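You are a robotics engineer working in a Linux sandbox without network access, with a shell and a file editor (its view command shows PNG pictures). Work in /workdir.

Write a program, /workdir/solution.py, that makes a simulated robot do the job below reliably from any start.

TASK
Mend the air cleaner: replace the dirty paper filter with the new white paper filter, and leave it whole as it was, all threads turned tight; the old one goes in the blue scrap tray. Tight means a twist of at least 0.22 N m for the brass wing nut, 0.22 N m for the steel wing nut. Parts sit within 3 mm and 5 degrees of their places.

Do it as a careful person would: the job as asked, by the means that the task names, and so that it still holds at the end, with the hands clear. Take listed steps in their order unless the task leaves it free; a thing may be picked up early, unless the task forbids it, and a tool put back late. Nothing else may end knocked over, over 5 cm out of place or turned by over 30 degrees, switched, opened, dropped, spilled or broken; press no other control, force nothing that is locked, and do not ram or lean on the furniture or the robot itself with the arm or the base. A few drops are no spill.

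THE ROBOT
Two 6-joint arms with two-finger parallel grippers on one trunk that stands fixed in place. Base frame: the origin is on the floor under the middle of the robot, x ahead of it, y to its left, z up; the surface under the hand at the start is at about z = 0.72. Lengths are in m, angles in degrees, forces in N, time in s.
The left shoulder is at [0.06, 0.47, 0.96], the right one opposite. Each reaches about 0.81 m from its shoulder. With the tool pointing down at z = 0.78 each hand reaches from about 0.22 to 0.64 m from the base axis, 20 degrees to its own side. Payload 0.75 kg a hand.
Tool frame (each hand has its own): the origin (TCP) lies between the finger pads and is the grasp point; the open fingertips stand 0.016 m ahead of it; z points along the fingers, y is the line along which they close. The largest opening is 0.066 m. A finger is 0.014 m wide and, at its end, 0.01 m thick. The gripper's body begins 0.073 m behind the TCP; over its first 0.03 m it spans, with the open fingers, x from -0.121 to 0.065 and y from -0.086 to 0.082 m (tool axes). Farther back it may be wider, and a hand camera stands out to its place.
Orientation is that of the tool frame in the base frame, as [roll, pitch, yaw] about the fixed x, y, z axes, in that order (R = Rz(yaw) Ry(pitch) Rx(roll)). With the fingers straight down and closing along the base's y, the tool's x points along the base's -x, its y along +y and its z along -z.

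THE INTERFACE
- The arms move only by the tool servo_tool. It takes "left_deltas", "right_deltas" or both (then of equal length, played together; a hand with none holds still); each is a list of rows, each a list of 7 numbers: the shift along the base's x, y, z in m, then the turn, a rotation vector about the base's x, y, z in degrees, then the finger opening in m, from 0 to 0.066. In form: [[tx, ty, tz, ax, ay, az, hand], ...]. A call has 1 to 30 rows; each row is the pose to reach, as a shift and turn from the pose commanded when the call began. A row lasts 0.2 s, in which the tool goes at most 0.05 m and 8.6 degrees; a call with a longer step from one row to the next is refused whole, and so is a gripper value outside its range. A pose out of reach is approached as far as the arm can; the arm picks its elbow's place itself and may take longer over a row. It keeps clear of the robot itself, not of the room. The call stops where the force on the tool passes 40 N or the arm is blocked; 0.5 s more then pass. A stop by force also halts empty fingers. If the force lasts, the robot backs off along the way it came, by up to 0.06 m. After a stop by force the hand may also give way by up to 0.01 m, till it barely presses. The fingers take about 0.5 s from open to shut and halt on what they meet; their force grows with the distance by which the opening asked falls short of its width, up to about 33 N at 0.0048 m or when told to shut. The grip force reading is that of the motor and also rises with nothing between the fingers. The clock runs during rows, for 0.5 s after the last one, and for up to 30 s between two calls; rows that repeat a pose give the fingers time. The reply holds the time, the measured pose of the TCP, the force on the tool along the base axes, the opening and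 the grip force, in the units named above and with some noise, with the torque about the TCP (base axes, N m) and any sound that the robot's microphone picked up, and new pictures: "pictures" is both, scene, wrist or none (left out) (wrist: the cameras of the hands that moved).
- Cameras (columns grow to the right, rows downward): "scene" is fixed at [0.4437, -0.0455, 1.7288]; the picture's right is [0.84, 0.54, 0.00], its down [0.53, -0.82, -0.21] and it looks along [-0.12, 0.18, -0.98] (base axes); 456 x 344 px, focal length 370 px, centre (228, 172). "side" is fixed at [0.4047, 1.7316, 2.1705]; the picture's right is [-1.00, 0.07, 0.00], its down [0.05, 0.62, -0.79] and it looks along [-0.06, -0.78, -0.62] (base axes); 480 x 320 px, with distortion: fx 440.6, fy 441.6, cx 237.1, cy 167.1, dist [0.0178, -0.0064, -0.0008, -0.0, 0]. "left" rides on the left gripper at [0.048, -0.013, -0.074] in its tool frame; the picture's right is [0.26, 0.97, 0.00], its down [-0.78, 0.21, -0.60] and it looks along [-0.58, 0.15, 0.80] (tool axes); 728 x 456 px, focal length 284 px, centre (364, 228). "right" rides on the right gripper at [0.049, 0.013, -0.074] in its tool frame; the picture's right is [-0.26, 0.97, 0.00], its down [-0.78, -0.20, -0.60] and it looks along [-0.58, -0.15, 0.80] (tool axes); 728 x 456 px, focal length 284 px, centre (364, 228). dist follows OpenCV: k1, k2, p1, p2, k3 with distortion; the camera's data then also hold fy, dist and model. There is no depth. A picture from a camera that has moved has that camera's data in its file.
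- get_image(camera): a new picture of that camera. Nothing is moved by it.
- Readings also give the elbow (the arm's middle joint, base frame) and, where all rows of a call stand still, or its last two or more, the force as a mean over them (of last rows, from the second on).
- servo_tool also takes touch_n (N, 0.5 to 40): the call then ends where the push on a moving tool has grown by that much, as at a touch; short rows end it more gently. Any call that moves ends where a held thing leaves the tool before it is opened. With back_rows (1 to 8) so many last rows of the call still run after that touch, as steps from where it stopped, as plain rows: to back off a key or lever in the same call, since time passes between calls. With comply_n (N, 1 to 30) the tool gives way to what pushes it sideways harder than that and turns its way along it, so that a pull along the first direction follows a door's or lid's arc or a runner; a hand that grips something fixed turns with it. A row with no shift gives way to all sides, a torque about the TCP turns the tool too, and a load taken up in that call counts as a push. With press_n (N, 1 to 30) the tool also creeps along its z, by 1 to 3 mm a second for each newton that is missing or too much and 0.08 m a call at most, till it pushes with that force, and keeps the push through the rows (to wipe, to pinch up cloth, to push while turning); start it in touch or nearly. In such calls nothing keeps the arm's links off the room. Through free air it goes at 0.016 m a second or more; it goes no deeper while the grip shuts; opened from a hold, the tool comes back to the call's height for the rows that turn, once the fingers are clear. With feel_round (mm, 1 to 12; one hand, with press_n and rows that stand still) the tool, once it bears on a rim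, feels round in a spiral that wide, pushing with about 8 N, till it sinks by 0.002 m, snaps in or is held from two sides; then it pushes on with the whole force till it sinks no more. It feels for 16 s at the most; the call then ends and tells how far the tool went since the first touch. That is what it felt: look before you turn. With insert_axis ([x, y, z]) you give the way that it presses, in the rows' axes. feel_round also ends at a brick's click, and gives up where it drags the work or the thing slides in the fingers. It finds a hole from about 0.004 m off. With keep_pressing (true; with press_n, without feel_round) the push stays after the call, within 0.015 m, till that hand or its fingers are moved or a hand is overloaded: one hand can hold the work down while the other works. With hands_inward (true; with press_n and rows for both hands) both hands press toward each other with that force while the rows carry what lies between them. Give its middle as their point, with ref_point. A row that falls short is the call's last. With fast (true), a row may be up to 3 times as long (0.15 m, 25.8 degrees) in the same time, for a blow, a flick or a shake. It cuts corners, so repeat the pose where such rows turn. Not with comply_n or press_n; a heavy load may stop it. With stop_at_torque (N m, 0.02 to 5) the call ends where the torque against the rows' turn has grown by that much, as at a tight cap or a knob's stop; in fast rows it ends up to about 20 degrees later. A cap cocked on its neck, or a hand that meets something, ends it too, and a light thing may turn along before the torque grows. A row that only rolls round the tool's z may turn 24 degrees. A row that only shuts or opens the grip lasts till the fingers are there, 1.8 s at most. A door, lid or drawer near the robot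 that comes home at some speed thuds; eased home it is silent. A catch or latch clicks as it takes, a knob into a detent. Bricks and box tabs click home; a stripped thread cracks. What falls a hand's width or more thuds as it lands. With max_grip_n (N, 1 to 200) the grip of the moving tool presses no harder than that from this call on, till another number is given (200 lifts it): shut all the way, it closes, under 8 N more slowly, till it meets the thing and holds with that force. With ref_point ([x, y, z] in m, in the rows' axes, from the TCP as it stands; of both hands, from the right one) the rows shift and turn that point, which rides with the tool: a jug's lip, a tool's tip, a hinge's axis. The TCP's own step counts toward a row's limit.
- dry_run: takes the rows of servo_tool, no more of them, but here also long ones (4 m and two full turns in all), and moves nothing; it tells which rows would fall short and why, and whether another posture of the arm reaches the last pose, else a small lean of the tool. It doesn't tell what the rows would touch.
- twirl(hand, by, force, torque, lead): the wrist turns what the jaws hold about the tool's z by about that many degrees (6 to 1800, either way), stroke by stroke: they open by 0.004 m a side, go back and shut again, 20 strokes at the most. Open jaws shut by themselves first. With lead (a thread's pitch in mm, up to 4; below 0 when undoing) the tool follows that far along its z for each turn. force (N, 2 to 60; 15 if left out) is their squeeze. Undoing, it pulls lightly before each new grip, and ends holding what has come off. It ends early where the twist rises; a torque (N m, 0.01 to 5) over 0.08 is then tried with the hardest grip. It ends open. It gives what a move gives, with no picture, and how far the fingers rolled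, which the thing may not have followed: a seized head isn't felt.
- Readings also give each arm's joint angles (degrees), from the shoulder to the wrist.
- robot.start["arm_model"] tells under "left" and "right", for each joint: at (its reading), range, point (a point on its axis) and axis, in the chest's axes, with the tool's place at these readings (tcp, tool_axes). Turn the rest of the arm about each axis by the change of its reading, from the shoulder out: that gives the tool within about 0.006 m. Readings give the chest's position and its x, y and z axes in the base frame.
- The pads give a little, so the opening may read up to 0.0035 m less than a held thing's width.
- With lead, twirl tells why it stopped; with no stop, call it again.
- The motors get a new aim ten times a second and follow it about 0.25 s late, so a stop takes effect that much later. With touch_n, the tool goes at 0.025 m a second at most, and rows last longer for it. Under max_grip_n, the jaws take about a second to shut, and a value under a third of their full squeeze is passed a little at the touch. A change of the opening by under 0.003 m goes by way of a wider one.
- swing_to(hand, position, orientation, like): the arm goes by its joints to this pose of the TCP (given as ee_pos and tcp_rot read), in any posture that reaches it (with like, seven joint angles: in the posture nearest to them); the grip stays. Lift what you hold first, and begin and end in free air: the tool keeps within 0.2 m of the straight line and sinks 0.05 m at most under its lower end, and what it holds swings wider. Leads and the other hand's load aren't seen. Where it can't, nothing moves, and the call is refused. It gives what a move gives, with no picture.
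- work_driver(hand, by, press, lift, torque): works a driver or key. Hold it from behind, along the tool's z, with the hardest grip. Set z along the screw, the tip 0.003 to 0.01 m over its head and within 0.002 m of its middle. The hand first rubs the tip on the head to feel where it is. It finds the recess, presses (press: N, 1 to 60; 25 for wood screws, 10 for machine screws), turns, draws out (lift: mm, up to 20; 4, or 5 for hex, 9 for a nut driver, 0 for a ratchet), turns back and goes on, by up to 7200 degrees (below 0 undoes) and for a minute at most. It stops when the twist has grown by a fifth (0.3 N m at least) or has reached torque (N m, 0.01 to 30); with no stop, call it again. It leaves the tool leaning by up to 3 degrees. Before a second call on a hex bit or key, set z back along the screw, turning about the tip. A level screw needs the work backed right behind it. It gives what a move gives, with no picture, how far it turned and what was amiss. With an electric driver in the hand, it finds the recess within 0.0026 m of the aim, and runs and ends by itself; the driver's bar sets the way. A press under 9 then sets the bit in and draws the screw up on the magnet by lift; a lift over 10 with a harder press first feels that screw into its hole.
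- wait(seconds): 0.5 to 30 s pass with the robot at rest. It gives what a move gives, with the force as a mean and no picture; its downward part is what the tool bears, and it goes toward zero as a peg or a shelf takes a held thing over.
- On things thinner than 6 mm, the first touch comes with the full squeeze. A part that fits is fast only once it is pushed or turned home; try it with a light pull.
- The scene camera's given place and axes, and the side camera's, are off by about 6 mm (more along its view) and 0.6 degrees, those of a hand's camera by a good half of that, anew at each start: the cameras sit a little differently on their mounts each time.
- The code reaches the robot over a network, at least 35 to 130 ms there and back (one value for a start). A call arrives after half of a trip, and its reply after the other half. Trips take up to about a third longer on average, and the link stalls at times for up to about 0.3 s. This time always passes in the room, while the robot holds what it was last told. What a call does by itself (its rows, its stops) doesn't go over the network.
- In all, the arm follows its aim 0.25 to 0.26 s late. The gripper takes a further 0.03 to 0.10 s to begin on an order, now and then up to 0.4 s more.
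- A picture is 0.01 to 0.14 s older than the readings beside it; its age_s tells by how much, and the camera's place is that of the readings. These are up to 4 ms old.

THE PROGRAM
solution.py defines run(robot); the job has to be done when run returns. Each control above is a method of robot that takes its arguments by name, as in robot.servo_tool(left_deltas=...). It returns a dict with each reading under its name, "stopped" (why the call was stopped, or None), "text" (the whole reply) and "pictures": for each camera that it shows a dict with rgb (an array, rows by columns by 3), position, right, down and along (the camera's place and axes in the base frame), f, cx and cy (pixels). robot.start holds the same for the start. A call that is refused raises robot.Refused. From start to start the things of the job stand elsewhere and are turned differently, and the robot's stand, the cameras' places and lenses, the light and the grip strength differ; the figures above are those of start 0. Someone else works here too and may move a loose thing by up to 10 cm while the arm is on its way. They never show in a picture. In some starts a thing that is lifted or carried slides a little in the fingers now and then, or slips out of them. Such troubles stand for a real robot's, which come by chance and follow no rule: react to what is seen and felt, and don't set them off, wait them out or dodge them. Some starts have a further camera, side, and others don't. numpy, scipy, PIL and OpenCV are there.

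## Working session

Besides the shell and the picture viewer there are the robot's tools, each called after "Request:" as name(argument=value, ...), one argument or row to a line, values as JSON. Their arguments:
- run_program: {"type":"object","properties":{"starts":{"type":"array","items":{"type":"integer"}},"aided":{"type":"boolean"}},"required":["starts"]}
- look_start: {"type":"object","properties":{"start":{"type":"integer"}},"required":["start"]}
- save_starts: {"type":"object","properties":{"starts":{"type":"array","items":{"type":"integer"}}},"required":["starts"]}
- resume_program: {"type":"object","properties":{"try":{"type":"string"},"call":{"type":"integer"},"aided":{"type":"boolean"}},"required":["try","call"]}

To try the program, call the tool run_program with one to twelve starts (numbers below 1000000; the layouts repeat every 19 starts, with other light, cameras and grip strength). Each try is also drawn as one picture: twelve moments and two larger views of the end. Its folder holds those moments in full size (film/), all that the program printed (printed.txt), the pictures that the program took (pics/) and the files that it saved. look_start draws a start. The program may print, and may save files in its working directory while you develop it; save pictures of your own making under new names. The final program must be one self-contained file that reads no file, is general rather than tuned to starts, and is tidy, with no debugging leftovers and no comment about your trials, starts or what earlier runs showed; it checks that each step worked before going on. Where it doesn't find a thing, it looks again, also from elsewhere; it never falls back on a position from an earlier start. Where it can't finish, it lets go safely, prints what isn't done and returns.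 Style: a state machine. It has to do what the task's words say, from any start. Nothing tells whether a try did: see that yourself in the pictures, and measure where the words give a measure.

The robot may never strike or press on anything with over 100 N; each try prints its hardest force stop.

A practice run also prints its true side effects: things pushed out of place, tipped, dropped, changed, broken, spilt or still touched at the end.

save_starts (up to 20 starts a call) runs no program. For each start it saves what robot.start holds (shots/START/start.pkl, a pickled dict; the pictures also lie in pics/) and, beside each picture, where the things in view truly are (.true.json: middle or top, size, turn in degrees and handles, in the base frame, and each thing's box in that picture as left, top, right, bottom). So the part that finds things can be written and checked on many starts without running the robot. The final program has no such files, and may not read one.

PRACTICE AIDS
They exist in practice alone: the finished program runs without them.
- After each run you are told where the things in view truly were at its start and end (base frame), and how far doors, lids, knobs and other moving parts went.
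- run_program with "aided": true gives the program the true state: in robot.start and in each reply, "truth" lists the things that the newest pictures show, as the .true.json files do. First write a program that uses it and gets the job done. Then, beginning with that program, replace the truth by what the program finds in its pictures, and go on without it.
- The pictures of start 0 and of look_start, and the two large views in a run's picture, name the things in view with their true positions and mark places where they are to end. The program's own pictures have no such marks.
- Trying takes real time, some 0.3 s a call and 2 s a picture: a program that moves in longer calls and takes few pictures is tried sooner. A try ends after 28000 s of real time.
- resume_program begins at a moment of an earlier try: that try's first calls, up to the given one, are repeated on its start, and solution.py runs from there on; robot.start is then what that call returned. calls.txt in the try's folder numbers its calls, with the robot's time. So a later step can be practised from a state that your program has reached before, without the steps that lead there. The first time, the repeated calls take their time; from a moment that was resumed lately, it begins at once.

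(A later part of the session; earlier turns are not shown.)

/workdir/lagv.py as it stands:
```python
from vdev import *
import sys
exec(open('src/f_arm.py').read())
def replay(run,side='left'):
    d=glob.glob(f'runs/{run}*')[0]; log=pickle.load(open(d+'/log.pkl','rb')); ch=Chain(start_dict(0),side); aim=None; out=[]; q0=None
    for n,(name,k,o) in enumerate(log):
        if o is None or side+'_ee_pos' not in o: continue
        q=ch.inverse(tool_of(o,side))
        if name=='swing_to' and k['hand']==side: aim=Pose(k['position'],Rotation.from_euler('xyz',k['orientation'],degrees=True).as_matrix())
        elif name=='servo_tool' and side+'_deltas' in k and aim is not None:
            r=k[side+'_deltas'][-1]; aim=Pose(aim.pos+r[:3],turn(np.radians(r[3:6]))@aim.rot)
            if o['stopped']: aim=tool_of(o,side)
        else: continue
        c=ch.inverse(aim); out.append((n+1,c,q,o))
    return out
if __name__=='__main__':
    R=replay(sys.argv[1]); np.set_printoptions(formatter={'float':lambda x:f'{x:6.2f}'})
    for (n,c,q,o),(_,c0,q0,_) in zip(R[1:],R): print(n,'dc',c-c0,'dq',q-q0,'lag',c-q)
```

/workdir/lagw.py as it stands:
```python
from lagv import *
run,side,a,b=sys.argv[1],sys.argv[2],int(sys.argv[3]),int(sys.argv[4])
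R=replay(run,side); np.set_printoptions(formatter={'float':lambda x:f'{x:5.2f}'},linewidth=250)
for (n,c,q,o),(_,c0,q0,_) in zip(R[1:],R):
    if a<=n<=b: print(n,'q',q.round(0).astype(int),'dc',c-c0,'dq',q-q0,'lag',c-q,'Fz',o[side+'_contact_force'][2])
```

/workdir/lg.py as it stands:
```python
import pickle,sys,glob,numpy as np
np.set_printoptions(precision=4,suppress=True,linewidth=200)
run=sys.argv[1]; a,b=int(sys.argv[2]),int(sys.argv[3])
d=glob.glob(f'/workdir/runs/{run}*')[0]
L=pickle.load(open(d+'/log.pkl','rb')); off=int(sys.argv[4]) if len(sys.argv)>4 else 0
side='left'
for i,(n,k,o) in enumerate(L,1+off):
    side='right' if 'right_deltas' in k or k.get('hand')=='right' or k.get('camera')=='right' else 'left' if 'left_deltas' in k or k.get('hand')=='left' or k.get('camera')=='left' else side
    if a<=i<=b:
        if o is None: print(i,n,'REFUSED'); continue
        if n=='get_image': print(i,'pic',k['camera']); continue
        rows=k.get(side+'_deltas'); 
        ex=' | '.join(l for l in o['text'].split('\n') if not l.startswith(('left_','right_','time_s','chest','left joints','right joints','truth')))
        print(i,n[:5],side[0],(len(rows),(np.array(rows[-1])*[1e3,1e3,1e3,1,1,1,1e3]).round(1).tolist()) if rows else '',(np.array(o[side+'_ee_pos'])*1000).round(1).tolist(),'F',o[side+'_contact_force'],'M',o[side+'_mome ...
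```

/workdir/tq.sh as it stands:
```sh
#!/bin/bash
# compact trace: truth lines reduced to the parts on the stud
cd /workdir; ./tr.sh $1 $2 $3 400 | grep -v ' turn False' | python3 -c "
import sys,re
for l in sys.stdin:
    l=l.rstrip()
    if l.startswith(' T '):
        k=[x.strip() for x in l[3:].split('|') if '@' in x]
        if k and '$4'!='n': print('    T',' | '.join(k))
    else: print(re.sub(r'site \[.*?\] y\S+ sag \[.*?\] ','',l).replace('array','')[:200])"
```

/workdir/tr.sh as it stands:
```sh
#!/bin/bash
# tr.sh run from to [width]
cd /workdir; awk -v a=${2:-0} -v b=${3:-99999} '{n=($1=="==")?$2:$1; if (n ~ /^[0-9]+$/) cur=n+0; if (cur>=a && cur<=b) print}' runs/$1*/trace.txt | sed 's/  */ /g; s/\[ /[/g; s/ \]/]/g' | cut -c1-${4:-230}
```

View /workdir/tmp/a.png

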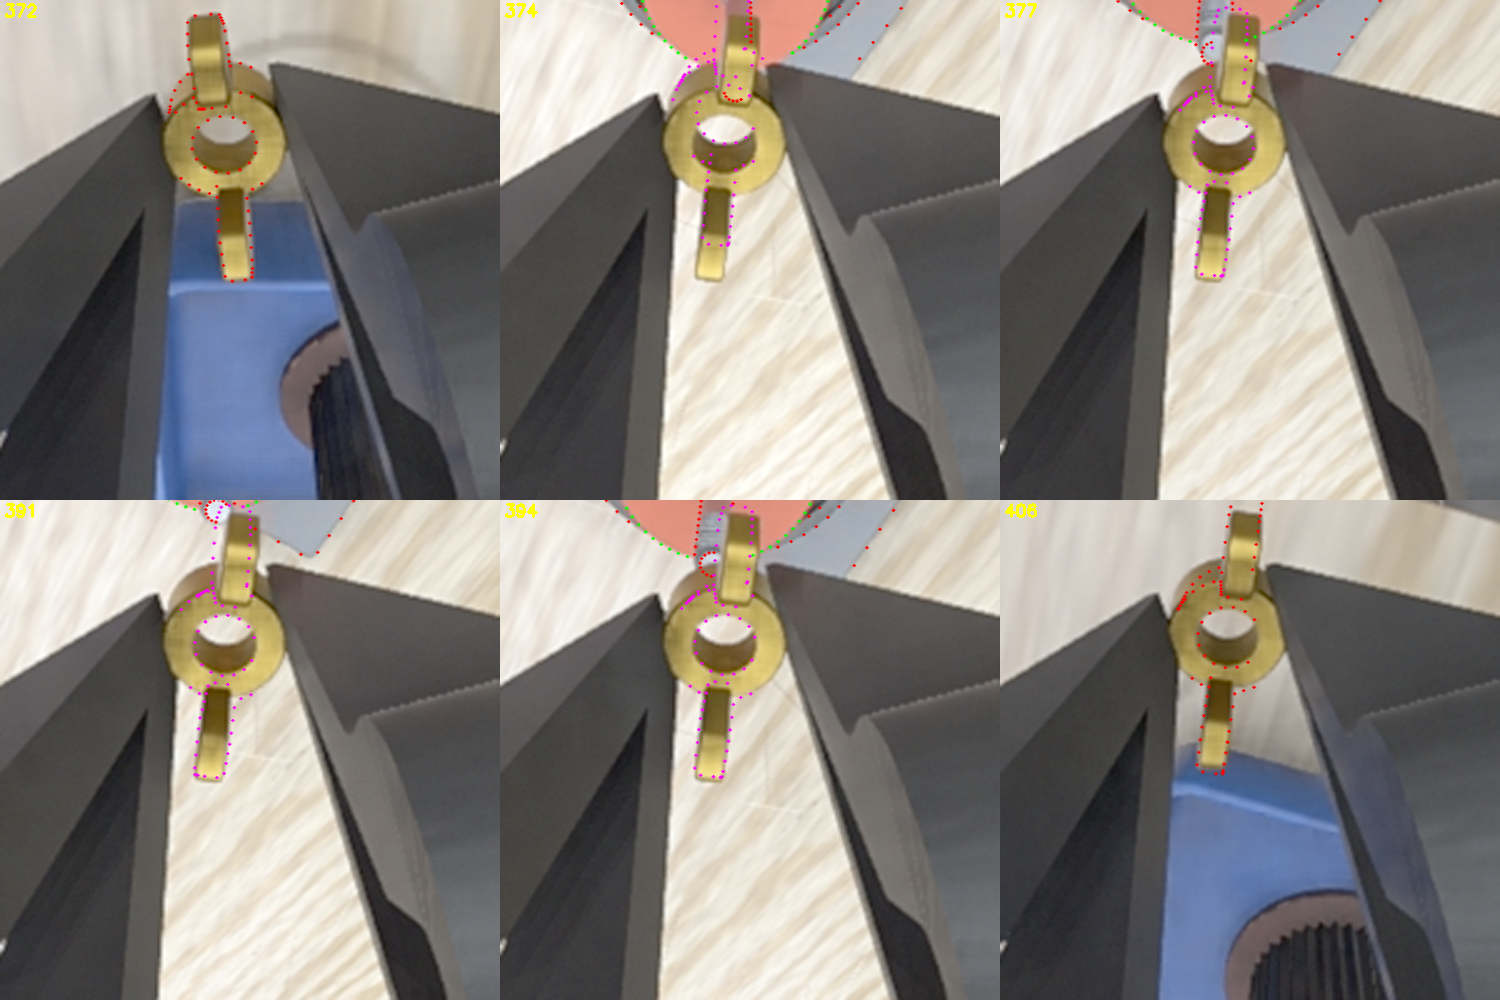

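```bash
cd /workdir && for r in 027_start0 027_start5 027_start6 028_start0 028_start5 028_start6 029_start0 029_start1 029_start14; do echo $r $(grep -o 'H[01]\.[0-9]*/[0-9]*' runs/$r/trace.txt | tr '\n' ' ' | sed 's/H0//g; s/\/1 / /g'); done; ./tq.sh 029_start14 536 690 | cut -c1-170
```

```text
027_start0
027_start5
027_start6
028_start0 .81 .82 .88 .9 .95 .89 .9 .98 .83 .83 .72/2 .79 .86 .91 .94 .98 .95 .94 .9 .92 .9 .9
028_start5 .92 .94 .94 .93 .96 .91 .98 .99 .92 .97 .93 .88 .93 .92 .93 H1.0 .95 .95 .94 .93 .95 .94
028_start6 .86 .94 .91 .87 .96 .92 H1.0 .97 .91 .93 .73/7 .83 .91 .96 .98 .97 .96
029_start0 .84 .87 .92 .88 .95 .87 H1.0 .93 .85 .85 .88 .86 .91 .9 .98 H1.0 .93 .94 .93 .93 .93 .93 .86 .95 .95 .84 .91 .86 .94 .88 .89 .89 .95 .94 .95 .94 .92 .92 .88 .77 .79
029_start1 .76 .82 .92 .9 .95 .87 .96 .96 .88 .81 .79 .84 .84 .87 .86 .95 .94 .96 .94 .97 .94 .96 .87 .85 .87 .82/16 .81 .92 .89 .85 .81 .88 .93 .95 .94 .94 .92 .93 .89 .84 .81
029_start14 .71/15 .8 .75 .8/2 .89 .92 .98 .99 .95 .92 .89 .89 .86 .86 .95 .89 .98 .97 H1.0 H1.0 .98 H1.0 .98 .71/21 .73/14 .75/4 .74/8 .76/17 .9 .96 .95 .97 .93 .91 .96 .95 .97 .89 .93 .95 .95 .95
 536 inspect ok new f[0.7 0.9 65.4] brass[-0. 0. 125.9] 0.85 0.95 n0.89 b0.87
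    T brass@[0 0] z126 t0 y9.0 | white@[1 0] z66 t0
== 536 CHOOSE brass wing nut sim 971 real 1930
 plan right lean 20 take -144 [0.3704 0.0864 0.72] leave -158 None
== 536 PICK_UP foam sleeve sim 971 real 1930
 539 bench (([369.9, 85.8, 717.5]), 0) 0.94 T foam [370 90] z0 t0 | base [0.456, -0.05] y-90.0
 541 bench (([370.3, 85.5, 718.2]), 0) 0.97 T foam [370 90] z0 t0 | base [0.456, -0.05] y-90.0
 543 bench (([370.6, 85.2, 718.7]), 0) 0.95 T foam [370 90] z0 t0 | base [0.456, -0.05] y-90.0
 553 trim 10 rounds left [18.6 0.7 59.]
 555 slide TROUBLE off [-18. -40.5 36.] F [-10.2, -18.8, 1.6]
PICK_UP: the right arm cannot reach [0.351 0.047 0.777]
== 555 RECOVER foam sleeve sim 1000 real 1972
RECOVER: the right arm stopped: out of reach
== 556 RECOVER foam sleeve sim 1001 real 1973
 558 grip (0.066,) w 0.0656 f 0.0
== 559 SURVEY foam sleeve sim 1004 real 1978
 564 inspect ok new f[0.2 0.9 64.9] brass[0.1 0. 125.9] 0.93 0.95 n0.92 b0.88
    T brass@[0 0] z126 t0 y9.0 | white@[1 0] z66 t0
 569 inspect ok new f[0.7 0.8 65.1] brass[-0.1 0. 125.8] 0.85 0.85 n0.88 b0.84
    T brass@[0 0] z126 t0 y9.0 | white@[1 0] z66 t0
 571 seek steel wing nut [541.4 -162.1 720.] 0.94
 571 seek cover [601.4 -281.2 720.] 0.94
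 571 seek foam sleeve [368.7 86.6 720.] 0.78
== 571 CHOOSE foam sleeve sim 1025 real 2012
 plan right lean 20 take -144 [0.3687 0.0866 0.72] leave -158 None
== 571 PICK_UP foam sleeve sim 1025 real 2013
 576 bench (([371.4, 83.9, 718.4]), 0) 0.9 T foam [370 90] z0 t0 | base [0.456, -0.05] y-90.0
 578 bench (([371.9, 84. , 718.9]), 0) 0.95 T foam [370 90] z0 t0 | base [0.456, -0.05] y-90.0
 580 bench (([371.3, 84.7, 718.8]), 0) 0.97 T foam [370 90] z0 t0 | base [0.456, -0.05] y-90.0
 582 trim 2 rounds left [0.4 0.3 0.9]
 585 slide True off [2.2 6.2 0.7] F [0.9, 2.4, 3.7]
 595 trim 10 rounds left [0.3 0.4 0.6]
 596 grip (0, 14) w 0.0563 f 12.6
 599 hold [-12.2 1.4 43.8] ax [19.4 -2.1] w 0.0563 H0.97/1 T foam [371 95] z30 t1 | base [0.456, -0.05] y-90.0
== 599 PUT_ON foam sleeve sim 1061 real 2068
 601 inspect ok new f[-0.6 0.4 63.3] brass[-0.1 0. 125.8] HELD [101.5 44. 207.] tilt [2.2 -1.7] hold [-12.1 1.5 43.9] H0.93/1 0.95 0.93 n0.96 b0.83!
    T brass@[0 0] z126 t0 y9.0 | white@[1 0] z66 t0
 603 inspect ok new f[0.3 0.5 64.] brass[-0.2 -0.3 122.5] HELD [0.8 -2. 203.6] tilt [0.2 0.1] hold [-12.1 1.4 43.7] H0.91/1 0.87 0.95 n0.88 b0.89
    T brass@[0 0] z126 t0 y9.0 | foam@[-2 -1] z204 t0 | white@[1 0] z66 t0
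 610 slide True off [3.7 3.5 0.1] F [1.6, 2.5, 3.9] h 155.2
 611 inspect ok new f[0.5 0.6 65.5] brass[0.1 0.2 125.7] HELD [-5. 4.2 155.3] tilt [1. -0.7] hold [-12.1 1.4 43.8] H0.96/1 0.87 0.89 n0.91 b0.86
    T brass@[0 0] z126 t0 y9.0 | foam@[4 5] z155 t1 | white@[1 0] z66 t0
 615 slide True off [2.4 3.1 0.8] F [1.3, 1.9, 4.1] h 134.9
 616 inspect ok new f[0.5 0.6 65.5] brass[0.1 0.2 126.2] HELD [-3.4 3.5 134.9] tilt [0.8 -0.3] hold [-12.4 1.5 43.7] H0.95/1 0.92 0.92 n0.89! b0.86
    T brass@[0 0] z126 t0 y9.0 | foam@[3 3] z134 t1 | white@[1 0] z66 t0
 618 inspect ok new f[0.5 0.6 65.5] brass[0.1 0.1 126.3] HELD [-3.6 4.1 131.2] tilt [1. -1.2] hold [-12.3 1.6 43.8] H0.97/1 0.92 0.94 n0.91! b0.88
    T brass@[0 0] z126 t0 y9.0 | foam@[4 3] z130 t1 | white@[1 0] z66 t0
 626 trim 8 rounds left [6.7 0.2 0.]
 627 dip F [-5.4, -5.4, 1.9] h 117.6 at [2.1 -1.3 117.6]
 633 slide True off [1.6 -0. 3.2] F [-2.5, -2.5, 9.4] h 83.2
 634 slide False off [2. -0. 18.6] F [-3.6, -3.4, 10.3] h 81.6
PUT_ON: the foam sleeve does not go down to its seat
== 634 RECOVER foam sleeve sim 1102 real 2151
 651 slide True off [-0.4 -2. -0.5] F [0.2, 0.0, -6.3] h 192.5
== 651 PUT_ON foam sleeve sim 1120 real 2183
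 653 inspect ok new f[0.5 0.6 65.5] brass[0.1 0.1 126.3] HELD [99.8 41.6 209.5] tilt [0.6 0.5] hold [-13.1 0.8 42.9] H0.89/1 0.93 0.97 n0.97! b0.88!
    T brass@[0 0] z126 t0 y9.0 | white@[1 0] z66 t0
 655 inspect ok new f[0.5 0.8 65.6] brass[0.2 0.1 124.] HELD [4.4 -1.2 206.] tilt [0.7 0.5] hold [-13.3 0.6 42.8] H0.93/1 0.92 0.91 n0.91 b0.91
    T brass@[0 0] z126 t0 y9.0 | foam@[-1 -4] z206 t1 | white@[1 0] z66 t0
 661 slide True off [-0.3 1.7 0.2] F [0.8, 1.5, 4.3] h 155.2
 662 inspect ok new f[0.6 0.8 66.6] brass[0.1 0.2 126.2] HELD [-2.9 -0.3 155.3] tilt [0.2 -0.4] hold [-13.2 0.7 42.9] H0.95/1 0.93 0.93 n0.9 b0.91
    T brass@[0 0] z126 t0 y9.0 | foam@[0 3] z156 t0 | white@[1 0] z66 t0
 666 slide True off [0.3 0.2 -0.3] F [1.9, 2.2, 4.8] h 133.7
 667 inspect ok new f[0.6 0.8 66.6] brass[0.2 0.2 126.4] HELD [-0.3 1.4 134.] tilt [0.2 -0.2] hold [-13.2 0.8 42.9] H0.95/1 0.88 0.9 n0.94! b0.86
    T brass@[0 0] z126 t0 y9.0 | foam@[1 1] z134 t0 | white@[1 0] z66 t0
 669 inspect ok new f[0.6 0.8 66.6] brass[0.2 0.2 126.6] HELD [-0.9 1.5 130.7] tilt [0.9 0.] hold [-13.2 0.4 43.1] H0.95/1 0.91 0.9 n0.95! b0.8
    T brass@[0 0] z126 t0 y9.0 | foam@[1 1] z130 t0 | white@[1 0] z66 t0
 674 trim 5 rounds left [0.2 0.1 0.1]
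 675 dip F [-4.5, -4.2, 1.5] h 119.6 at [1.8 -0.2 119.6]
 681 slide True off [-0.1 -0.1 -0.5] F [1.0, 1.0, 4.3] h 79.5
 684 slide False off [-0.2 0.3 10.4] F [-2.8, -2.6, 11.3] h 73.4
PUT_ON: the foam sleeve does not go down to its seat
== 684 LEAVE foam sleeve sim 1156 real 2255
not done: foam sleeve, cover, steel wing nut
```

```bash
cd /workdir && python3 lg.py 029_start14 618 636 | cut -c1-170; python3 lg.py 029_start14 674 690 | cut -c1-170; python3 lg.py 029_start0 562 574 | cut -c1-170; ls runs/029_start14 runs/029_start14/film | head -100 | tr '\n' ' '
```

```text
618 pic right
619 servo r (2, [-3.2, -4.2, -2.2, -1.3, 1.0, -0.2, 0.0]) [452.0, -55.2, 895.2] F [6.6, 7.5, -3.5] M 0.05 w 0.0563 13.0 t 1085.4 
620 servo r (2, [5.1, 5.2, 3.2, 1.5, -1.7, 0.3, 0.0]) [455.1, -51.6, 897.4] F [6.4, 5.5, -1.8] M -0.03 w 0.0563 12.1 t 1086.4 
621 servo r (2, [-4.2, -5.6, -3.0, -1.7, 1.4, -0.3, 0.0]) [451.8, -55.2, 895.6] F [6.1, 5.7, -4.5] M 0.0 w 0.0563 11.8 t 1087.5 
622 servo r (2, [3.8, 4.4, 2.5, 1.3, -1.2, 0.2, 0.0]) [454.0, -52.7, 897.2] F [0.3, -0.2, -3.1] M -0.1 w 0.0563 11.9 t 1088.5 
623 servo r (2, [-3.3, -4.5, -2.3, -1.3, 1.1, -0.2, 0.0]) [452.0, -55.5, 896.2] F [1.2, 1.2, -4.8] M 0.01 w 0.0563 11.7 t 1089.6 
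624 servo r (2, [3.0, 4.1, 2.1, 1.2, -1.0, 0.2, 0.0]) [453.9, -53.3, 897.6] F [0.2, 0.2, -2.9] M -0.04 w 0.0563 12.6 t 1090.6 
625 servo r (2, [-2.8, -3.8, -2.0, -1.1, 0.9, -0.2, 0.0]) [453.7, -54.4, 897.6] F [5.6, 7.3, -2.9] M 0.04 w 0.0563 12.4 t 1091.7 
626 servo r (2, [-0.9, 0.1, -0.3, 0.1, 0.3, -0.1, 0.0]) [452.7, -54.7, 897.5] F [6.4, 7.2, -2.7] M 0.05 w 0.0563 12.8 t 1092.7 
627 servo r (4, [-2.2, -2.5, -34.4, -2.6, 2.3, 0.0, 0.0]) [451.2, -56.3, 882.7] F [-5.4, -5.4, 1.9] M 0.02 w 0.056 11.8 t 1094.1 
628 servo r (2, [2.6, 1.3, -7.4, 1.6, -0.8, 0.0, 0.0]) [453.9, -54.9, 877.6] F [0.5, 0.8, 5.4] M -0.06 w 0.056 11.3 t 1095.3 
629 servo r (2, [0.6, -0.1, -6.1, -0.0, -0.1, -0.2, 0.0]) [454.0, -54.7, 870.4] F [1.0, 1.0, 5.2] M -0.04 w 0.056 11.0 t 1096.3 
630 servo r (2, [0.2, 0.2, -6.2, 0.0, 0.0, 0.0, 0.0]) [454.2, -54.8, 864.6] F [0.7, 0.2, 5.5] M -0.03 w 0.056 11.5 t 1097.4 
631 servo r (2, [0.4, 0.0, -6.2, 0.0, 0.0, -0.0, 0.0]) [454.2, -54.9, 857.9] F [0.6, 0.1, 5.5] M 0.0 w 0.056 11.4 t 1098.4 
632 servo r (2, [0.2, 0.2, -6.2, 0.0, 0.0, 0.0, 0.0]) [454.5, -55.5, 852.2] F [-1.1, -1.3, 7.1] M -0.07 w 0.0557 12.6 t 1100.0 
633 servo r (2, [0.2, 0.2, -6.2, 0.0, 0.0, 0.0, 0.0]) [454.3, -55.5, 848.2] F [-2.5, -2.5, 9.4] M -0.03 w 0.0557 13.1 t 1101.0 
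634 servo r (2, [0.2, -0.1, -3.4, 0.0, 0.0, -0.2, 0.0]) [454.7, -55.5, 846.6] F [-3.6, -3.4, 10.3] M -0.04 w 0.0557 13.1 t 1102.1 
635 servo r (2, [2.1, 2.5, 32.9, 1.3, -1.1, 0.0, 0.0]) [454.7, -55.9, 850.6] F [-0.6, -2.1, -4.4] M 0.05 w 0.0556 12.6 t 1103.2 
636 servo r (2, [-0.3, -0.3, 6.9, 0.0, 0.0, 0.0, 0.0]) [454.6, -55.1, 856.0] F [4.4, 4.9, -5.3] M 0.04 w 0.0556 12.5 t 1104.2 
674 servo r (2, [-2.0, -2.7, -1.2, -0.8, 0.6, -0.1, 0.0]) [452.9, -55.5, 889.9] F [-1.2, -1.0, 1.7] M -0.02 w 0.0557 11.6 t 1144.8 
675 servo r (4, [-0.9, -1.0, -11.0, -0.8, 0.7, -0.0, 0.0]) [452.2, -56.5, 883.3] F [-4.5, -4.2, 1.5] M 0.02 w 0.0557 11.3 t 1146.3 
676 servo r (2, [-1.5, 3.0, -8.1, 0.3, -1.1, 0.2, 0.0]) [451.4, -55.9, 875.3] F [1.3, 2.4, 4.3] M -0.05 w 0.0557 11.8 t 1147.3 
677 servo r (2, [0.2, 0.2, -6.3, 0.0, 0.0, -0.0, 0.0]) [451.4, -55.4, 868.5] F [2.2, 0.7, 4.6] M -0.02 w 0.0557 11.9 t 1148.4 
678 servo r (2, [0.2, 0.2, -6.3, 0.0, 0.0, -0.0, 0.0]) [451.6, -55.2, 862.6] F [2.9, 2.4, 4.2] M -0.04 w 0.0557 11.8 t 1149.4 
679 servo r (2, [-0.0, 0.4, -6.3, 0.0, 0.0, 0.0, 0.0]) [451.9, -55.2, 856.2] F [1.7, 1.2, 4.2] M -0.04 w 0.0557 11.2 t 1150.4 
680 servo r (2, [0.2, 0.2, -6.3, 0.0, 0.0, -0.0, 0.0]) [451.9, -55.2, 850.4] F [2.6, 1.1, 4.5] M -0.03 w 0.0557 12.0 t 1151.5 
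681 servo r (2, [0.2, 0.2, -6.3, 0.0, 0.0, -0.0, 0.0]) [452.6, -55.2, 843.2] F [1.0, 1.0, 4.3] M 0.01 w 0.0557 11.6 t 1152.5 
682 servo r (2, [-0.1, 0.1, -3.4, -0.1, -0.1, 0.4, 0.0]) [452.5, -55.0, 839.8] F [2.4, 1.0, 4.5] M -0.07 w 0.0557 12.0 t 1153.6 
683 servo r (2, [0.0, 0.0, -3.4, 0.1, 0.0, -0.3, 0.0]) [452.3, -54.9, 837.3] F [-0.9, -1.9, 7.8] M -0.1 w 0.0557 11.8 t 1154.7 
684 servo r (2, [0.0, 0.0, -3.4, 0.0, 0.0, -0.0, 0.0]) [452.5, -54.8, 837.1] F [-2.8, -2.6, 11.3] M -0.07 w 0.0557 11.7 t 1155.7 
562 servo l (4, [-0.8, 0.9, -9.2, 0.7, 0.6, -0.0, 0.0]) [404.5, 51.9, 878.4] F [-5.5, 5.8, 0.3] M 0.02 w 0.0573 12.1 t 969.2 
563 servo l (2, [-1.9, 2.1, -9.8, -0.1, -0.7, -0.3, 0.0]) [403.7, 53.1, 871.0] F [2.1, -2.1, 3.6] M -0.06 w 0.0573 12.0 t 970.2 
564 servo l (2, [-0.1, -0.5, -6.1, -0.1, 0.1, 0.1, 0.0]) [403.3, 53.0, 865.8] F [1.8, -1.8, 4.5] M -0.05 w 0.0573 11.9 t 971.2 
565 servo l (2, [0.2, -0.2, -6.2, 0.0, -0.0, 0.0, 0.0]) [403.4, 52.6, 859.0] F [2.0, -1.6, 3.6] M -0.04 w 0.0573 12.4 t 972.2 
566 servo l (2, [0.2, -0.2, -6.2, 0.0, -0.0, 0.0, 0.0]) [403.7, 52.5, 852.7] F [2.6, -1.5, 4.6] M -0.04 w 0.0573 12.3 t 973.2 
567 servo l (2, [0.0, -0.3, -6.2, 0.0, -0.0, -0.0, 0.0]) [403.1, 53.1, 846.1] F [-0.3, 0.2, 4.1] M -0.06 w 0.0573 12.2 t 974.2 
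568 servo l (2, [0.2, -0.2, -6.2, 0.0, -0.0, 0.0, 0.0]) [403.3, 52.6, 841.3] F [2.8, -1.9, 3.6] M -0.04 w 0.0573 12.4 t 975.2 
569 servo l (2, [1.7, 1.4, -3.4, 0.0, 0.0, 0.0, 0.0]) [403.5, 52.1, 836.6] F [0.6, -2.4, 3.8] M -0.04 w 0.0573 11.8 t 976.2 
570 servo l (2, [0.0, -0.0, -3.4, 0.0, -0.0, 0.0, 0.0]) [403.0, 53.0, 832.6] F [-1.3, -1.0, 3.5] M -0.05 w 0.0573 12.0 t 977.4 
571 servo l (2, [0.0, -0.0, -3.4, 0.0, -0.0, 0.0, 0.0]) [403.5, 52.5, 832.3] F [-2.3, 2.2, 8.6] M -0.16 w 0.0573 12.1 t 978.4 
572 servo l (1, [1.0, -2.9, 14.3, -0.8, -0.8, -0.4, 0.0]) [403.4, 52.5, 832.3] F [-2.0, 1.3, 0.1] M 0.03 w 0.0573 12.0 t 979.3 
573 servo l (2, [0.0, 0.0, 0.0, 0.0, 0.0, 0.0, 66.0]) [403.4, 52.2, 832.1] F [-1.5, 2.0, -1.7] M 0.03 w 0.066 0.0 t 980.3 
574 servo l (6, [0.4, -2.2, 48.4, -1.1, -1.0, -0.1, 66.0]) [402.9, 52.8, 866.4] F [0.8, 0.2, -7.2] M 0.05 w 0.066 0.0 t 982.1 
runs/029_start14: calls.txt ck_0_SURVEY.pkl ck_115_SET_DOWN.pkl ck_12_CHOOSE.pkl ck_12_GRASP.pkl ck_130_CHOOSE.pkl ck_130_GRASP.pkl ck_141_LIFT_OFF.pkl ck_164_SET_DOWN.pkl ck_180_CHOOSE.pkl ck_180_GRASP.pkl ck_191_UNSCREW.pkl ck_222_LIFT_OFF.pkl ck_233_SET_DOWN.pkl ck_248_CHOOSE.pkl ck_248_GRASP.pkl ck_261_LIFT_OFF.pkl ck_27_UNSCREW.pkl ck_282_SET_DOWN.pkl ck_299_CHOOSE.pkl ck_299_PICK_UP.pkl ck_319_PUT_ON.pkl ck_353_CHECK.pkl ck_354_CHOOSE.pkl ck_354_PICK_UP.pkl ck_372_PUT_ON.pkl ck_385_RECOVER.pkl ck_389_PUT_ON.pkl ck_400_RECOVER.pkl ck_404_SET_DOWN.pkl ck_421_CHOOSE.pkl ck_421_PICK_UP.pkl ck_440_PUT_ON.pkl ck_455_TIGHTEN.pkl ck_535_CHECK.pkl ck_536_CHOOSE.pkl ck_536_PICK_UP.pkl ck_555_RECOVER.pkl ck_556_RECOVER.pkl ck_559_SURVEY.pkl ck_571_CHOOSE.pkl ck_571_PICK_UP.pkl ck_599_PUT_ON.pkl ck_62_LIFT_OFF.pkl ck_634_RECOVER.pkl ck_651_PUT_ON.pkl ck_67_SET_DOWN.pkl ck_82_CHOOSE.pkl ck_82_GRASP.pkl ck_94_LIFT_OFF.pkl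 film film.png log.pkl pics printed.txt solution.py trace.txt views.pkl  runs/029_start14/film: 00_0s.png 01_45s.png 02_89s.png 03_131s.png 04_192s.png 05_272s.png 06_384s.png 07_530s.png 08_735s.png 09_870s.png 10_1009s.png 11_1156s.png 
```

```bash
cd /workdir && ./tr.sh 029_start14 660 690 260 | grep -v "^ T"; ./tr.sh 029_start0 555 576 260 | grep -v "^ T";  ./tr.sh 029_start1 490 540 260 | grep -v "^ T" | tail -12; tail -20 runs/029_start14/printed.txt
```

```text
 661 slide True off [-0.3 1.7 0.2] F [0.8, 1.5, 4.3] h 155.2
 662 inspect ok site [455. -53.1 719.4] y-88.8 sag [-1.9 0.3 0.] new f[0.6 0.8 66.6] brass[0.1 0.2 126.2] HELD [-2.9 -0.3 155.3] tilt [0.2 -0.4] hold [-13.2 0.7 42.9] H0.95/1 0.93 0.93 n0.9 b0.91
 666 slide True off [0.3 0.2 -0.3] F [1.9, 2.2, 4.8] h 133.7
 667 inspect ok site [454.8 -53.6 719.1] y-89.0 sag [-1.8 0.4 0.] new f[0.6 0.8 66.6] brass[0.2 0.2 126.4] HELD [-0.3 1.4 134.] tilt [0.2 -0.2] hold [-13.2 0.8 42.9] H0.95/1 0.88 0.9 n0.94! b0.86
 669 inspect ok site [454.6 -53.4 718.7] y-89.1 sag [-1.7 0.3 0.] new f[0.6 0.8 66.6] brass[0.2 0.2 126.6] HELD [-0.9 1.5 130.7] tilt [0.9 0.] hold [-13.2 0.4 43.1] H0.95/1 0.91 0.9 n0.95! b0.8
 674 trim 5 rounds left [0.2 0.1 0.1]
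 675 dip F [-4.5, -4.2, 1.5] h 119.6 at [1.8 -0.2 119.6]
 681 slide True off [-0.1 -0.1 -0.5] F [1.0, 1.0, 4.3] h 79.5
 684 slide False off [-0.2 0.3 10.4] F [-2.8, -2.6, 11.3] h 73.4
PUT_ON: the foam sleeve does not go down to its seat
== 684 LEAVE foam sleeve sim 1156 real 2255
not done: foam sleeve, cover, steel wing nut
 557 slide True off [-0.2 0.7 -2.8] F [1.6, -1.4, 5.0] h 131.2
 558 inspect ok site [404.6 50.1 716.6] y-92.8 sag [-2. 0.2 0.] new f[0.7 0.5 66.4] brass[-0. 0.3 127.] HELD [0.1 0.8 132.1] tilt [-0.4 -0.2] hold [-12.3 0.6 42.9] H0.88/1 0.88 0.88 n1.0! b0.76
 560 inspect ok site [404.8 49.9 717.] y-92.9 sag [-2. 0.1 0.] new f[0.7 0.5 66.4] brass[0.1 0.2 127.9] HELD [-1.1 -0.9 126.5] tilt [0.4 0.6] hold [-12.7 1.1 42.9] H0.89/1 0.84 0.9 n0.89! b0.66
 561 trim 1 rounds left [0.8 0.1 0.2]
 562 dip F [-5.5, 5.8, 0.3] h 116.8 at [0.2 0. 116.8]
 568 slide True off [-1.1 0.8 -0.3] F [2.8, -1.9, 3.6] h 79.7
 571 slide False off [-0.9 0.7 7.7] F [-2.3, 2.2, 8.6] h 70.7
 573 grip (0.066,) w 0.066 f 0.0
== 574 CHECK foam sleeve sim 982 real 1877
 575 inspect ok site [404.6 50.1 717.4] y-93.0 sag [-1.9 -0. 0.] new f[0.6 0.5 65.4] brass[0.1 0.2 126.8] foam [-0.2 0.2 70.] 0.95 0.96 n1.0 b0.83 f0.98
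== 575 CHOOSE foam sleeve sim 982 real 1882
 plan left lean 20 take 118 [0.5517 0.1057 0.72] leave 104 None
== 575 PICK_UP cover sim 982 real 1882
 531 dip F [0.4, 0.1, 2.6] h 118.6 at [1.2 -0.3 118.6]
 537 slide True off [0.5 -1.1 1.3] F [-0.9, 1.4, 7.4] h 81.3
 509 creep False idle 0.06 [(-1.7, 0.21), (0.1, 0.23), (1.4, 0.25), (2.7, 0.32), (4.2, 0.31), (5.4, 0.3), (6.5, 0.37), (8.0, 0.27), (9.2, 0.32), (10.7, 0.26), (12.2, 0.23), (13.7, 0.26), (15.2, 0.3), (16.6, 0.3), (18.2, 0.25), (19.7, 0.24), (21.3, 0.22), (23.1
 510 turn True roll 52.5 tw -0.10 w 0.0146 at [-1.9 -0.7 144.] F [10.9, 11.4, 7.0]
 532 creep True idle 0.06 [(52.1, 0.23), (53.5, 0.31), (54.8, 0.36), (56.1, 0.29), (57.2, 0.36), (58.2, 0.35), (59.6, 0.32), (61.1, 0.31), (62.4, 0.27), (63.6, 0.35), (65.0, 0.28), (66.1, 0.33), (67.4, 0.32), (68.8, 0.35), (69.7, 0.34), (71.0, 0.33), (71.7, 0.
 534 grip (0.046,) w 0.0456 f 0.1
== 535 CHECK brass wing nut sim 971 real 1926
 536 inspect ok site [456.7 -50.7 720.7] y-88.0 sag [-2.5 0.7 0.] new f[0.7 0.9 65.4] brass[-0. 0. 125.9] 0.85 0.95 n0.89 b0.87
== 536 CHOOSE brass wing nut sim 971 real 1930
 plan right lean 20 take -144 [0.3704 0.0864 0.72] leave -158 None
== 536 PICK_UP foam sleeve sim 971 real 1930
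 539 bench (array([369.9, 85.8, 717.5]), 0) 0.94 T foam [370 90] z0 t0 | base [0.456, -0.05] y-90.0
385 PUT_ON: the brass wing nut does not go down to its seat
400 PUT_ON: the brass wing nut does not go down to its seat
555 PICK_UP: the right arm cannot reach [0.351 0.047 0.777]
556 RECOVER: the right arm stopped: out of reach
634 PUT_ON: the foam sleeve does not go down to its seat
684 PUT_ON: the foam sleeve does not go down to its seat
684 not done: foam sleeve, cover, steel wing nut
```

View /workdir/runs/029_start14/film.png

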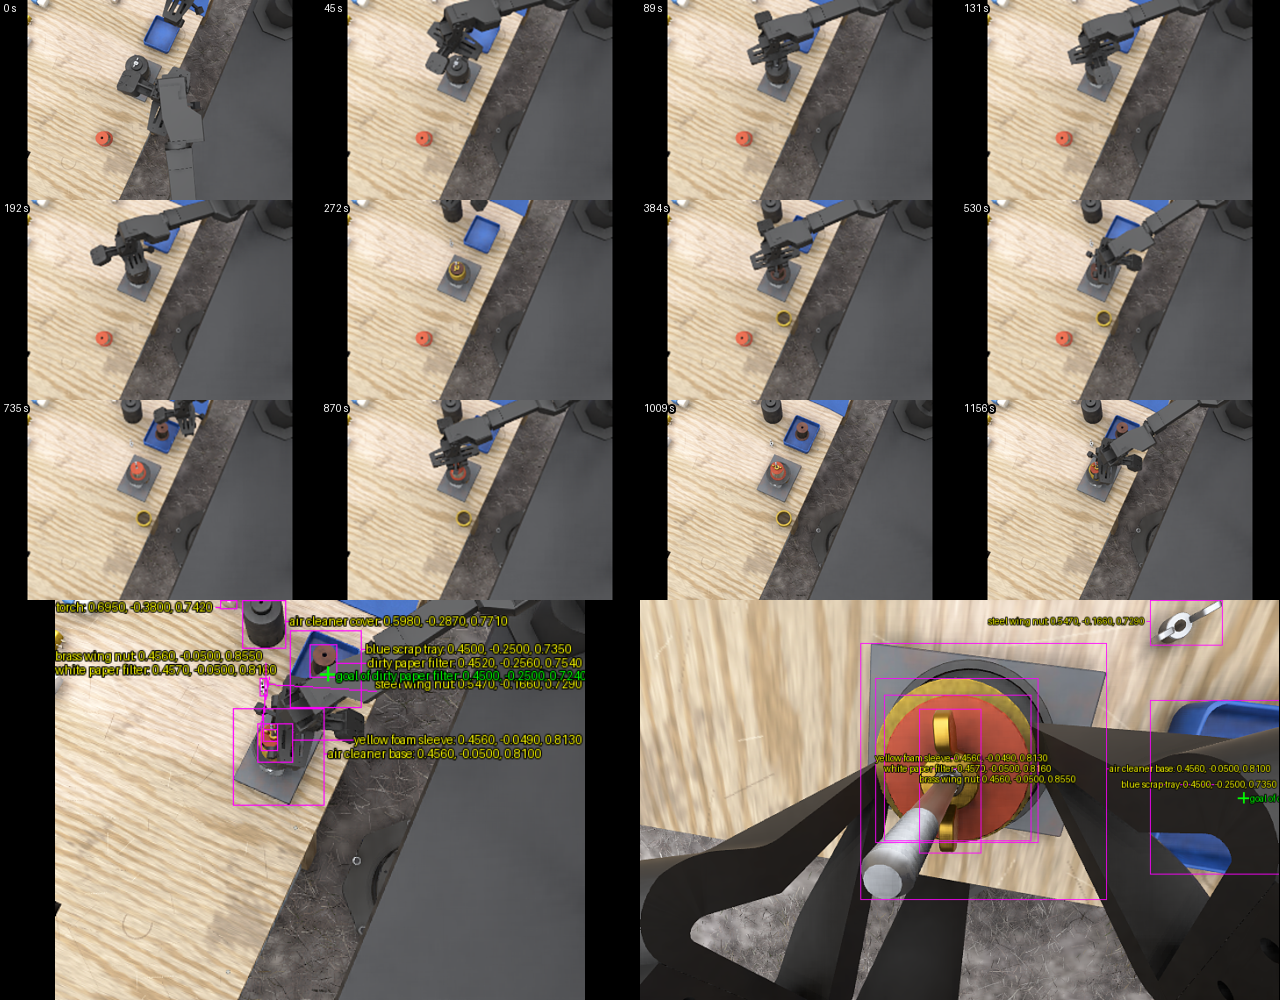

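```bash
cd /workdir && sed -i 's/if o\[.stopped.\]: aim=tool_of(o,side)/if o["stopped"]:\n                c0=ch.inverse(prev); c0[5]=q[5]; aim=ch.forward(c0) if "torque" in o["stopped"] else tool_of(o,side)/; s/r=k\[side+._deltas.\]\[-1\]; aim=/prev=aim; r=k[side+"_deltas"][-1]; aim=/' lagv.py && python3 lagw.py 029_start14 right 533 556 | cut -c1-175; python3 lagw.py 029_start14 right 574 598 | cut -c1-175
```

```text
533 q [46 62 36  2 80 75] dc [ 0.10 -1.13 -0.37 -0.65 -0.35 -3.00] dq [ 0.13  0.03 -0.07 -0.38  0.06 -0.82] lag [-0.36 -2.39 -0.56  0.14 -0.52  1.07] Fz 0.3
534 q [46 62 36  2 80 75] dc [ 0.00  0.00  0.00  0.00  0.00  0.00] dq [-0.00 -0.07 -0.13 -0.01 -0.11 -0.10] lag [-0.35 -2.32 -0.43  0.16 -0.41  1.17] Fz -1.0
535 q [46 61 29  1 86 74] dc [ 0.26 -1.48 -6.47 -0.43  6.54 -0.99] dq [ 0.07 -0.89 -6.51 -0.36  6.27 -0.93] lag [-0.16 -2.91 -0.39  0.09 -0.15  1.11] Fz -5.3
537 q [ 54  58  25   0  81 -51] dc [ 8.46 -0.12 -5.06 -1.31 -3.75 -124.45] dq [ 8.29 -3.19 -3.65 -1.23 -4.46 -124.45] lag [ 0.01  0.15 -1.80  0.01  0.57  1.11] Fz -4.8
538 q [  63   66   30   -8   68 -152] dc [ 8.67  8.31  5.44 -8.54 -14.68 -99.96] dq [ 8.64  8.56  4.10 -8.21 -13.87 -100.91] lag [ 0.04 -0.09 -0.46 -0.31 -0.24  2.06] Fz 3.5
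540 q [  63   69   34   -8   61 -150] dc [-0.25  2.26  4.76 -0.49 -7.23  1.52] dq [-0.01  2.51  4.23 -0.33 -6.75  1.47] lag [-0.19 -0.34  0.07 -0.48 -0.71  2.11] Fz 3.0
542 q [  63   70   35   -9   58 -149] dc [-0.05  1.20  1.12 -0.07 -2.59  0.69] dq [-0.06  0.98  1.30 -0.21 -2.71  0.61] lag [-0.18 -0.12 -0.11 -0.34 -0.59  2.19] Fz 4.3
544 q [  63   70   35   -8   65 -149] dc [-0.01  0.11 -0.09  0.57  7.14 -0.10] dq [ 0.03  0.39 -0.19  0.47  6.88  0.29] lag [-0.22 -0.40 -0.01 -0.24 -0.33  1.80] Fz 2.5
545 q [  63   70   35   -8   67 -149] dc [-0.00  0.03 -0.02 -0.00  2.69 -0.05] dq [-0.04 -0.16  0.39  0.18  2.47  0.01] lag [-0.18 -0.21 -0.42 -0.42 -0.11  1.74] Fz 2.1
546 q [  63   70   35   -8   70 -149] dc [-0.00  0.02 -0.01 -0.00  2.15 -0.04] dq [-0.03  0.10 -0.03  0.02  2.13 -0.04] lag [-0.16 -0.28 -0.40 -0.44 -0.09  1.74] Fz 2.0
547 q [  63   70   35   -8   72 -149] dc [-0.00  0.02 -0.01  0.33  1.82 -0.01] dq [ 0.05  0.14 -0.18  0.13  2.08  0.15] lag [-0.21 -0.41 -0.23 -0.25 -0.35  1.58] Fz 1.6
548 q [  63   70   35   -8   73 -149] dc [-0.00  0.02  0.00 -0.00  1.76 -0.03] dq [-0.04  0.07  0.05 -0.07  1.55 -0.04] lag [-0.17 -0.46 -0.28 -0.19 -0.13  1.59] Fz 2.0
549 q [  63   70   35   -7   74 -149] dc [-0.00  0.01 -0.00  0.17  1.24 -0.01] dq [ 0.00  0.01  0.26  0.37  1.14 -0.22] lag [-0.17 -0.45 -0.54 -0.39 -0.03  1.80] Fz 0.8
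550 q [  63   70   35   -8   75 -149] dc [-0.00  0.01  0.00 -0.00  0.83 -0.01] dq [ 0.01  0.02 -0.14 -0.12  0.93  0.25] lag [-0.18 -0.47 -0.40 -0.27 -0.13  1.53] Fz 0.9
551 q [  63   70   35   -8   76 -149] dc [-0.00  0.00  0.00 -0.00  0.62 -0.01] dq [-0.04  0.05 -0.19  0.00  0.72 -0.02] lag [-0.15 -0.51 -0.22 -0.28 -0.23  1.53] Fz 1.6
552 q [  63   70   35   -8   76 -149] dc [-0.00  0.00 -0.00  0.22  0.42  0.01] dq [ 0.02  0.04 -0.06  0.02  0.24 -0.01] lag [-0.16 -0.55 -0.16 -0.08 -0.05  1.56] Fz 0.9
553 q [  63   70   35   -8   76 -149] dc [-0.00 -0.00 -0.00  0.06 -0.06  0.00] dq [ 0.03 -0.06  0.18 -0.00 -0.11  0.05] lag [-0.20 -0.49 -0.33 -0.02  0.01  1.51] Fz 1.5
554 q [  63   75   22   -7   85 -151] dc [ 0.27  4.88 -12.91 -0.21  8.75 -1.87] dq [ 0.00  5.00 -13.15  0.16  9.01 -1.88] lag [ 0.08 -0.61 -0.10 -0.39 -0.25  1.52] Fz 0.6
555 q [  63   80   13   -7   89 -151] dc [ 0.03  4.49 -8.52  0.04  4.00 -0.55] dq [ 0.02  4.64 -8.82  0.03  4.15 -0.52] lag [ 0.08 -0.76  0.21 -0.38 -0.41  1.48] Fz 1.6
556 q [  63   81    7   -8   93 -152] dc [-0.15  4.69 -13.37 -0.34  7.74 -1.66] dq [ 0.02  0.53 -6.48 -0.39  3.72 -0.60] lag [-0.09  3.40 -6.68 -0.33  3.62  0.43] Fz 5.6
574 q [  52   20   84   -1   57 -110] dc [26.09 26.37 -22.53 -4.90 -12.70 -44.91] dq [25.73 26.57 -22.26 -4.61 -13.16 -45.85] lag [ 0.37 -0.08 -1.11 -0.31  0.05  0.09] Fz -1.8
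575 q [  63   63   38   -7   57 -150] dc [11.06 43.71 -45.47 -6.20  0.33 -39.47] dq [11.24 43.56 -45.85 -6.39  0.33 -39.66] lag [ 0.19  0.07 -0.72 -0.12  0.05  0.28] Fz 3.4
577 q [  63   67   41   -7   51 -149] dc [-0.62  3.52  2.94 -0.51 -6.28  0.56] dq [-0.42  3.55  3.17 -0.34 -6.53  0.59] lag [-0.00  0.05 -0.95 -0.30  0.30  0.25] Fz 3.9
579 q [  63   69   40   -8   52 -149] dc [ 0.32  1.95 -0.95 -0.31  1.42  0.24] dq [-0.00  2.37 -1.07 -0.30  1.52 -0.17] lag [ 0.32 -0.37 -0.83 -0.31  0.20  0.66] Fz 2.6
581 q [  63   69   40   -7   53 -149] dc [ 0.00  0.00  0.00  1.40 -0.00 -0.00] dq [ 0.13  0.18 -0.38  0.91  0.41  0.34] lag [ 0.19 -0.55 -0.45  0.18 -0.21  0.32] Fz 1.8
582 q [  63   69   40   -7   52 -149] dc [-0.00 -0.00 -0.00 -0.94  0.00  0.00] dq [-0.00  0.10 -0.16 -0.54 -0.27  0.29] lag [ 0.19 -0.65 -0.29 -0.23  0.05  0.04] Fz 2.5
583 q [  63   70   41   -7   48 -148] dc [ 0.00  0.97  0.58 -0.00 -3.92  0.58] dq [-0.01  0.43  0.91 -0.24 -3.79  0.58] lag [ 0.20 -0.11 -0.63  0.01 -0.07  0.04] Fz 3.4
584 q [  63   70   41   -7   48 -148] dc [-0.36  0.62  0.13 -0.07 -0.75  0.11] dq [ 0.00  0.64  0.10  0.03 -0.79  0.05] lag [-0.17 -0.13 -0.59 -0.09 -0.04  0.10] Fz 3.5
585 q [  63   71   41   -8   47 -148] dc [ 0.00  0.64  0.09 -0.07 -0.73  0.11] dq [-0.01  0.66  0.06 -0.08 -0.59  0.03] lag [-0.16 -0.15 -0.56 -0.08 -0.17  0.18] Fz 3.7
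586 q [  63   71   41   -8   49 -148] dc [-0.00 -2.38  0.01  0.00  2.29 -0.00] dq [ 0.02 -0.05  0.11 -0.18  1.43  0.25] lag [-0.18 -2.49 -0.67  0.10  0.68 -0.07] Fz -4.2
587 q [  63   71   41   -8   49 -148] dc [-0.00 -0.00  0.00  0.00  0.24 -0.00] dq [-0.02  0.03 -0.10  0.09  0.16 -0.08] lag [-0.16 -2.52 -0.56  0.01  0.77  0.01] Fz -4.0
588 q [  63   71   41   -7   49 -148] dc [-0.00 -0.00  0.00  0.00  0.26 -0.00] dq [-0.05 -0.06  0.05  0.25  0.83 -0.15] lag [-0.11 -2.46 -0.61 -0.24  0.19  0.16] Fz -4.7
589 q [  63   71   41   -8   46 -148] dc [ 0.00  0.00 -0.00 -0.00 -3.59  0.00] dq [ 0.06 -0.01 -0.06 -0.18 -3.29  0.19] lag [-0.16 -2.45 -0.55 -0.06 -0.12 -0.04] Fz -4.2
590 q [  63   71   41   -8   48 -148] dc [-0.00 -0.00  0.00  0.00  2.47 -0.00] dq [-0.03 -0.05  0.31 -0.00  1.75  0.06] lag [-0.14 -2.40 -0.86 -0.06  0.61 -0.10] Fz -4.8
591 q [  63   71   41   -7   49 -148] dc [-0.00 -0.00  0.00  0.00  0.80 -0.00] dq [-0.05 -0.04  0.03  0.07  1.19 -0.30] lag [-0.09 -2.36 -0.89 -0.13  0.22  0.20] Fz -3.3
592 q [  63   71   41   -8   46 -148] dc [ 0.00  0.00 -0.00 -0.00 -3.28  0.00] dq [ 0.02 -0.03 -0.05 -0.12 -3.09  0.33] lag [-0.11 -2.32 -0.84 -0.01  0.04 -0.13] Fz -4.0
593 q [  63   71   41   -8   48 -148] dc [-0.00 -0.00  0.00  0.00  2.33 -0.00] dq [-0.00  0.02 -0.13 -0.02  1.92 -0.14] lag [-0.11 -2.35 -0.71  0.01  0.45  0.01] Fz -5.1
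594 q [  63   71   41   -8   49 -147] dc [-0.00 -0.00  0.00  0.00  1.07 -0.00] dq [ 0.02  0.01 -0.11 -0.11  1.34  0.25] lag [-0.13 -2.35 -0.60  0.12  0.18 -0.24] Fz -3.4
595 q [  63   71   41   -7   49 -148] dc [ 0.00  0.00  0.00  0.43 -0.00 -0.00] dq [-0.03 -0.08  0.11  0.51 -0.06 -0.16] lag [-0.10 -2.27 -0.71  0.04  0.24 -0.09] Fz -3.1
596 q [  63   71   40   -7   50 -148] dc [ 0.00  0.00  0.00  0.00  0.00  0.00] dq [-0.00 -0.01 -0.83 -0.02  0.77  0.02] lag [-0.10 -2.26  0.12  0.06 -0.53 -0.11] Fz 0.1
597 q [  63   71   40   -7   49 -148] dc [ 0.11  0.93 -0.47 -0.03 -0.55  0.30] dq [-0.03 -0.05  0.00  0.36 -0.73 -0.12] lag [ 0.04 -1.28 -0.35 -0.32 -0.36  0.31] Fz 0.9
598 q [  63   68   39   -7   52 -148] dc [-0.19 -4.00 -0.72  0.85  3.82 -0.91] dq [ 0.04 -2.40 -0.64  0.25  3.01 -0.12] lag [-0.19 -2.87 -0.43  0.27  0.46 -0.48] Fz -5.3
```

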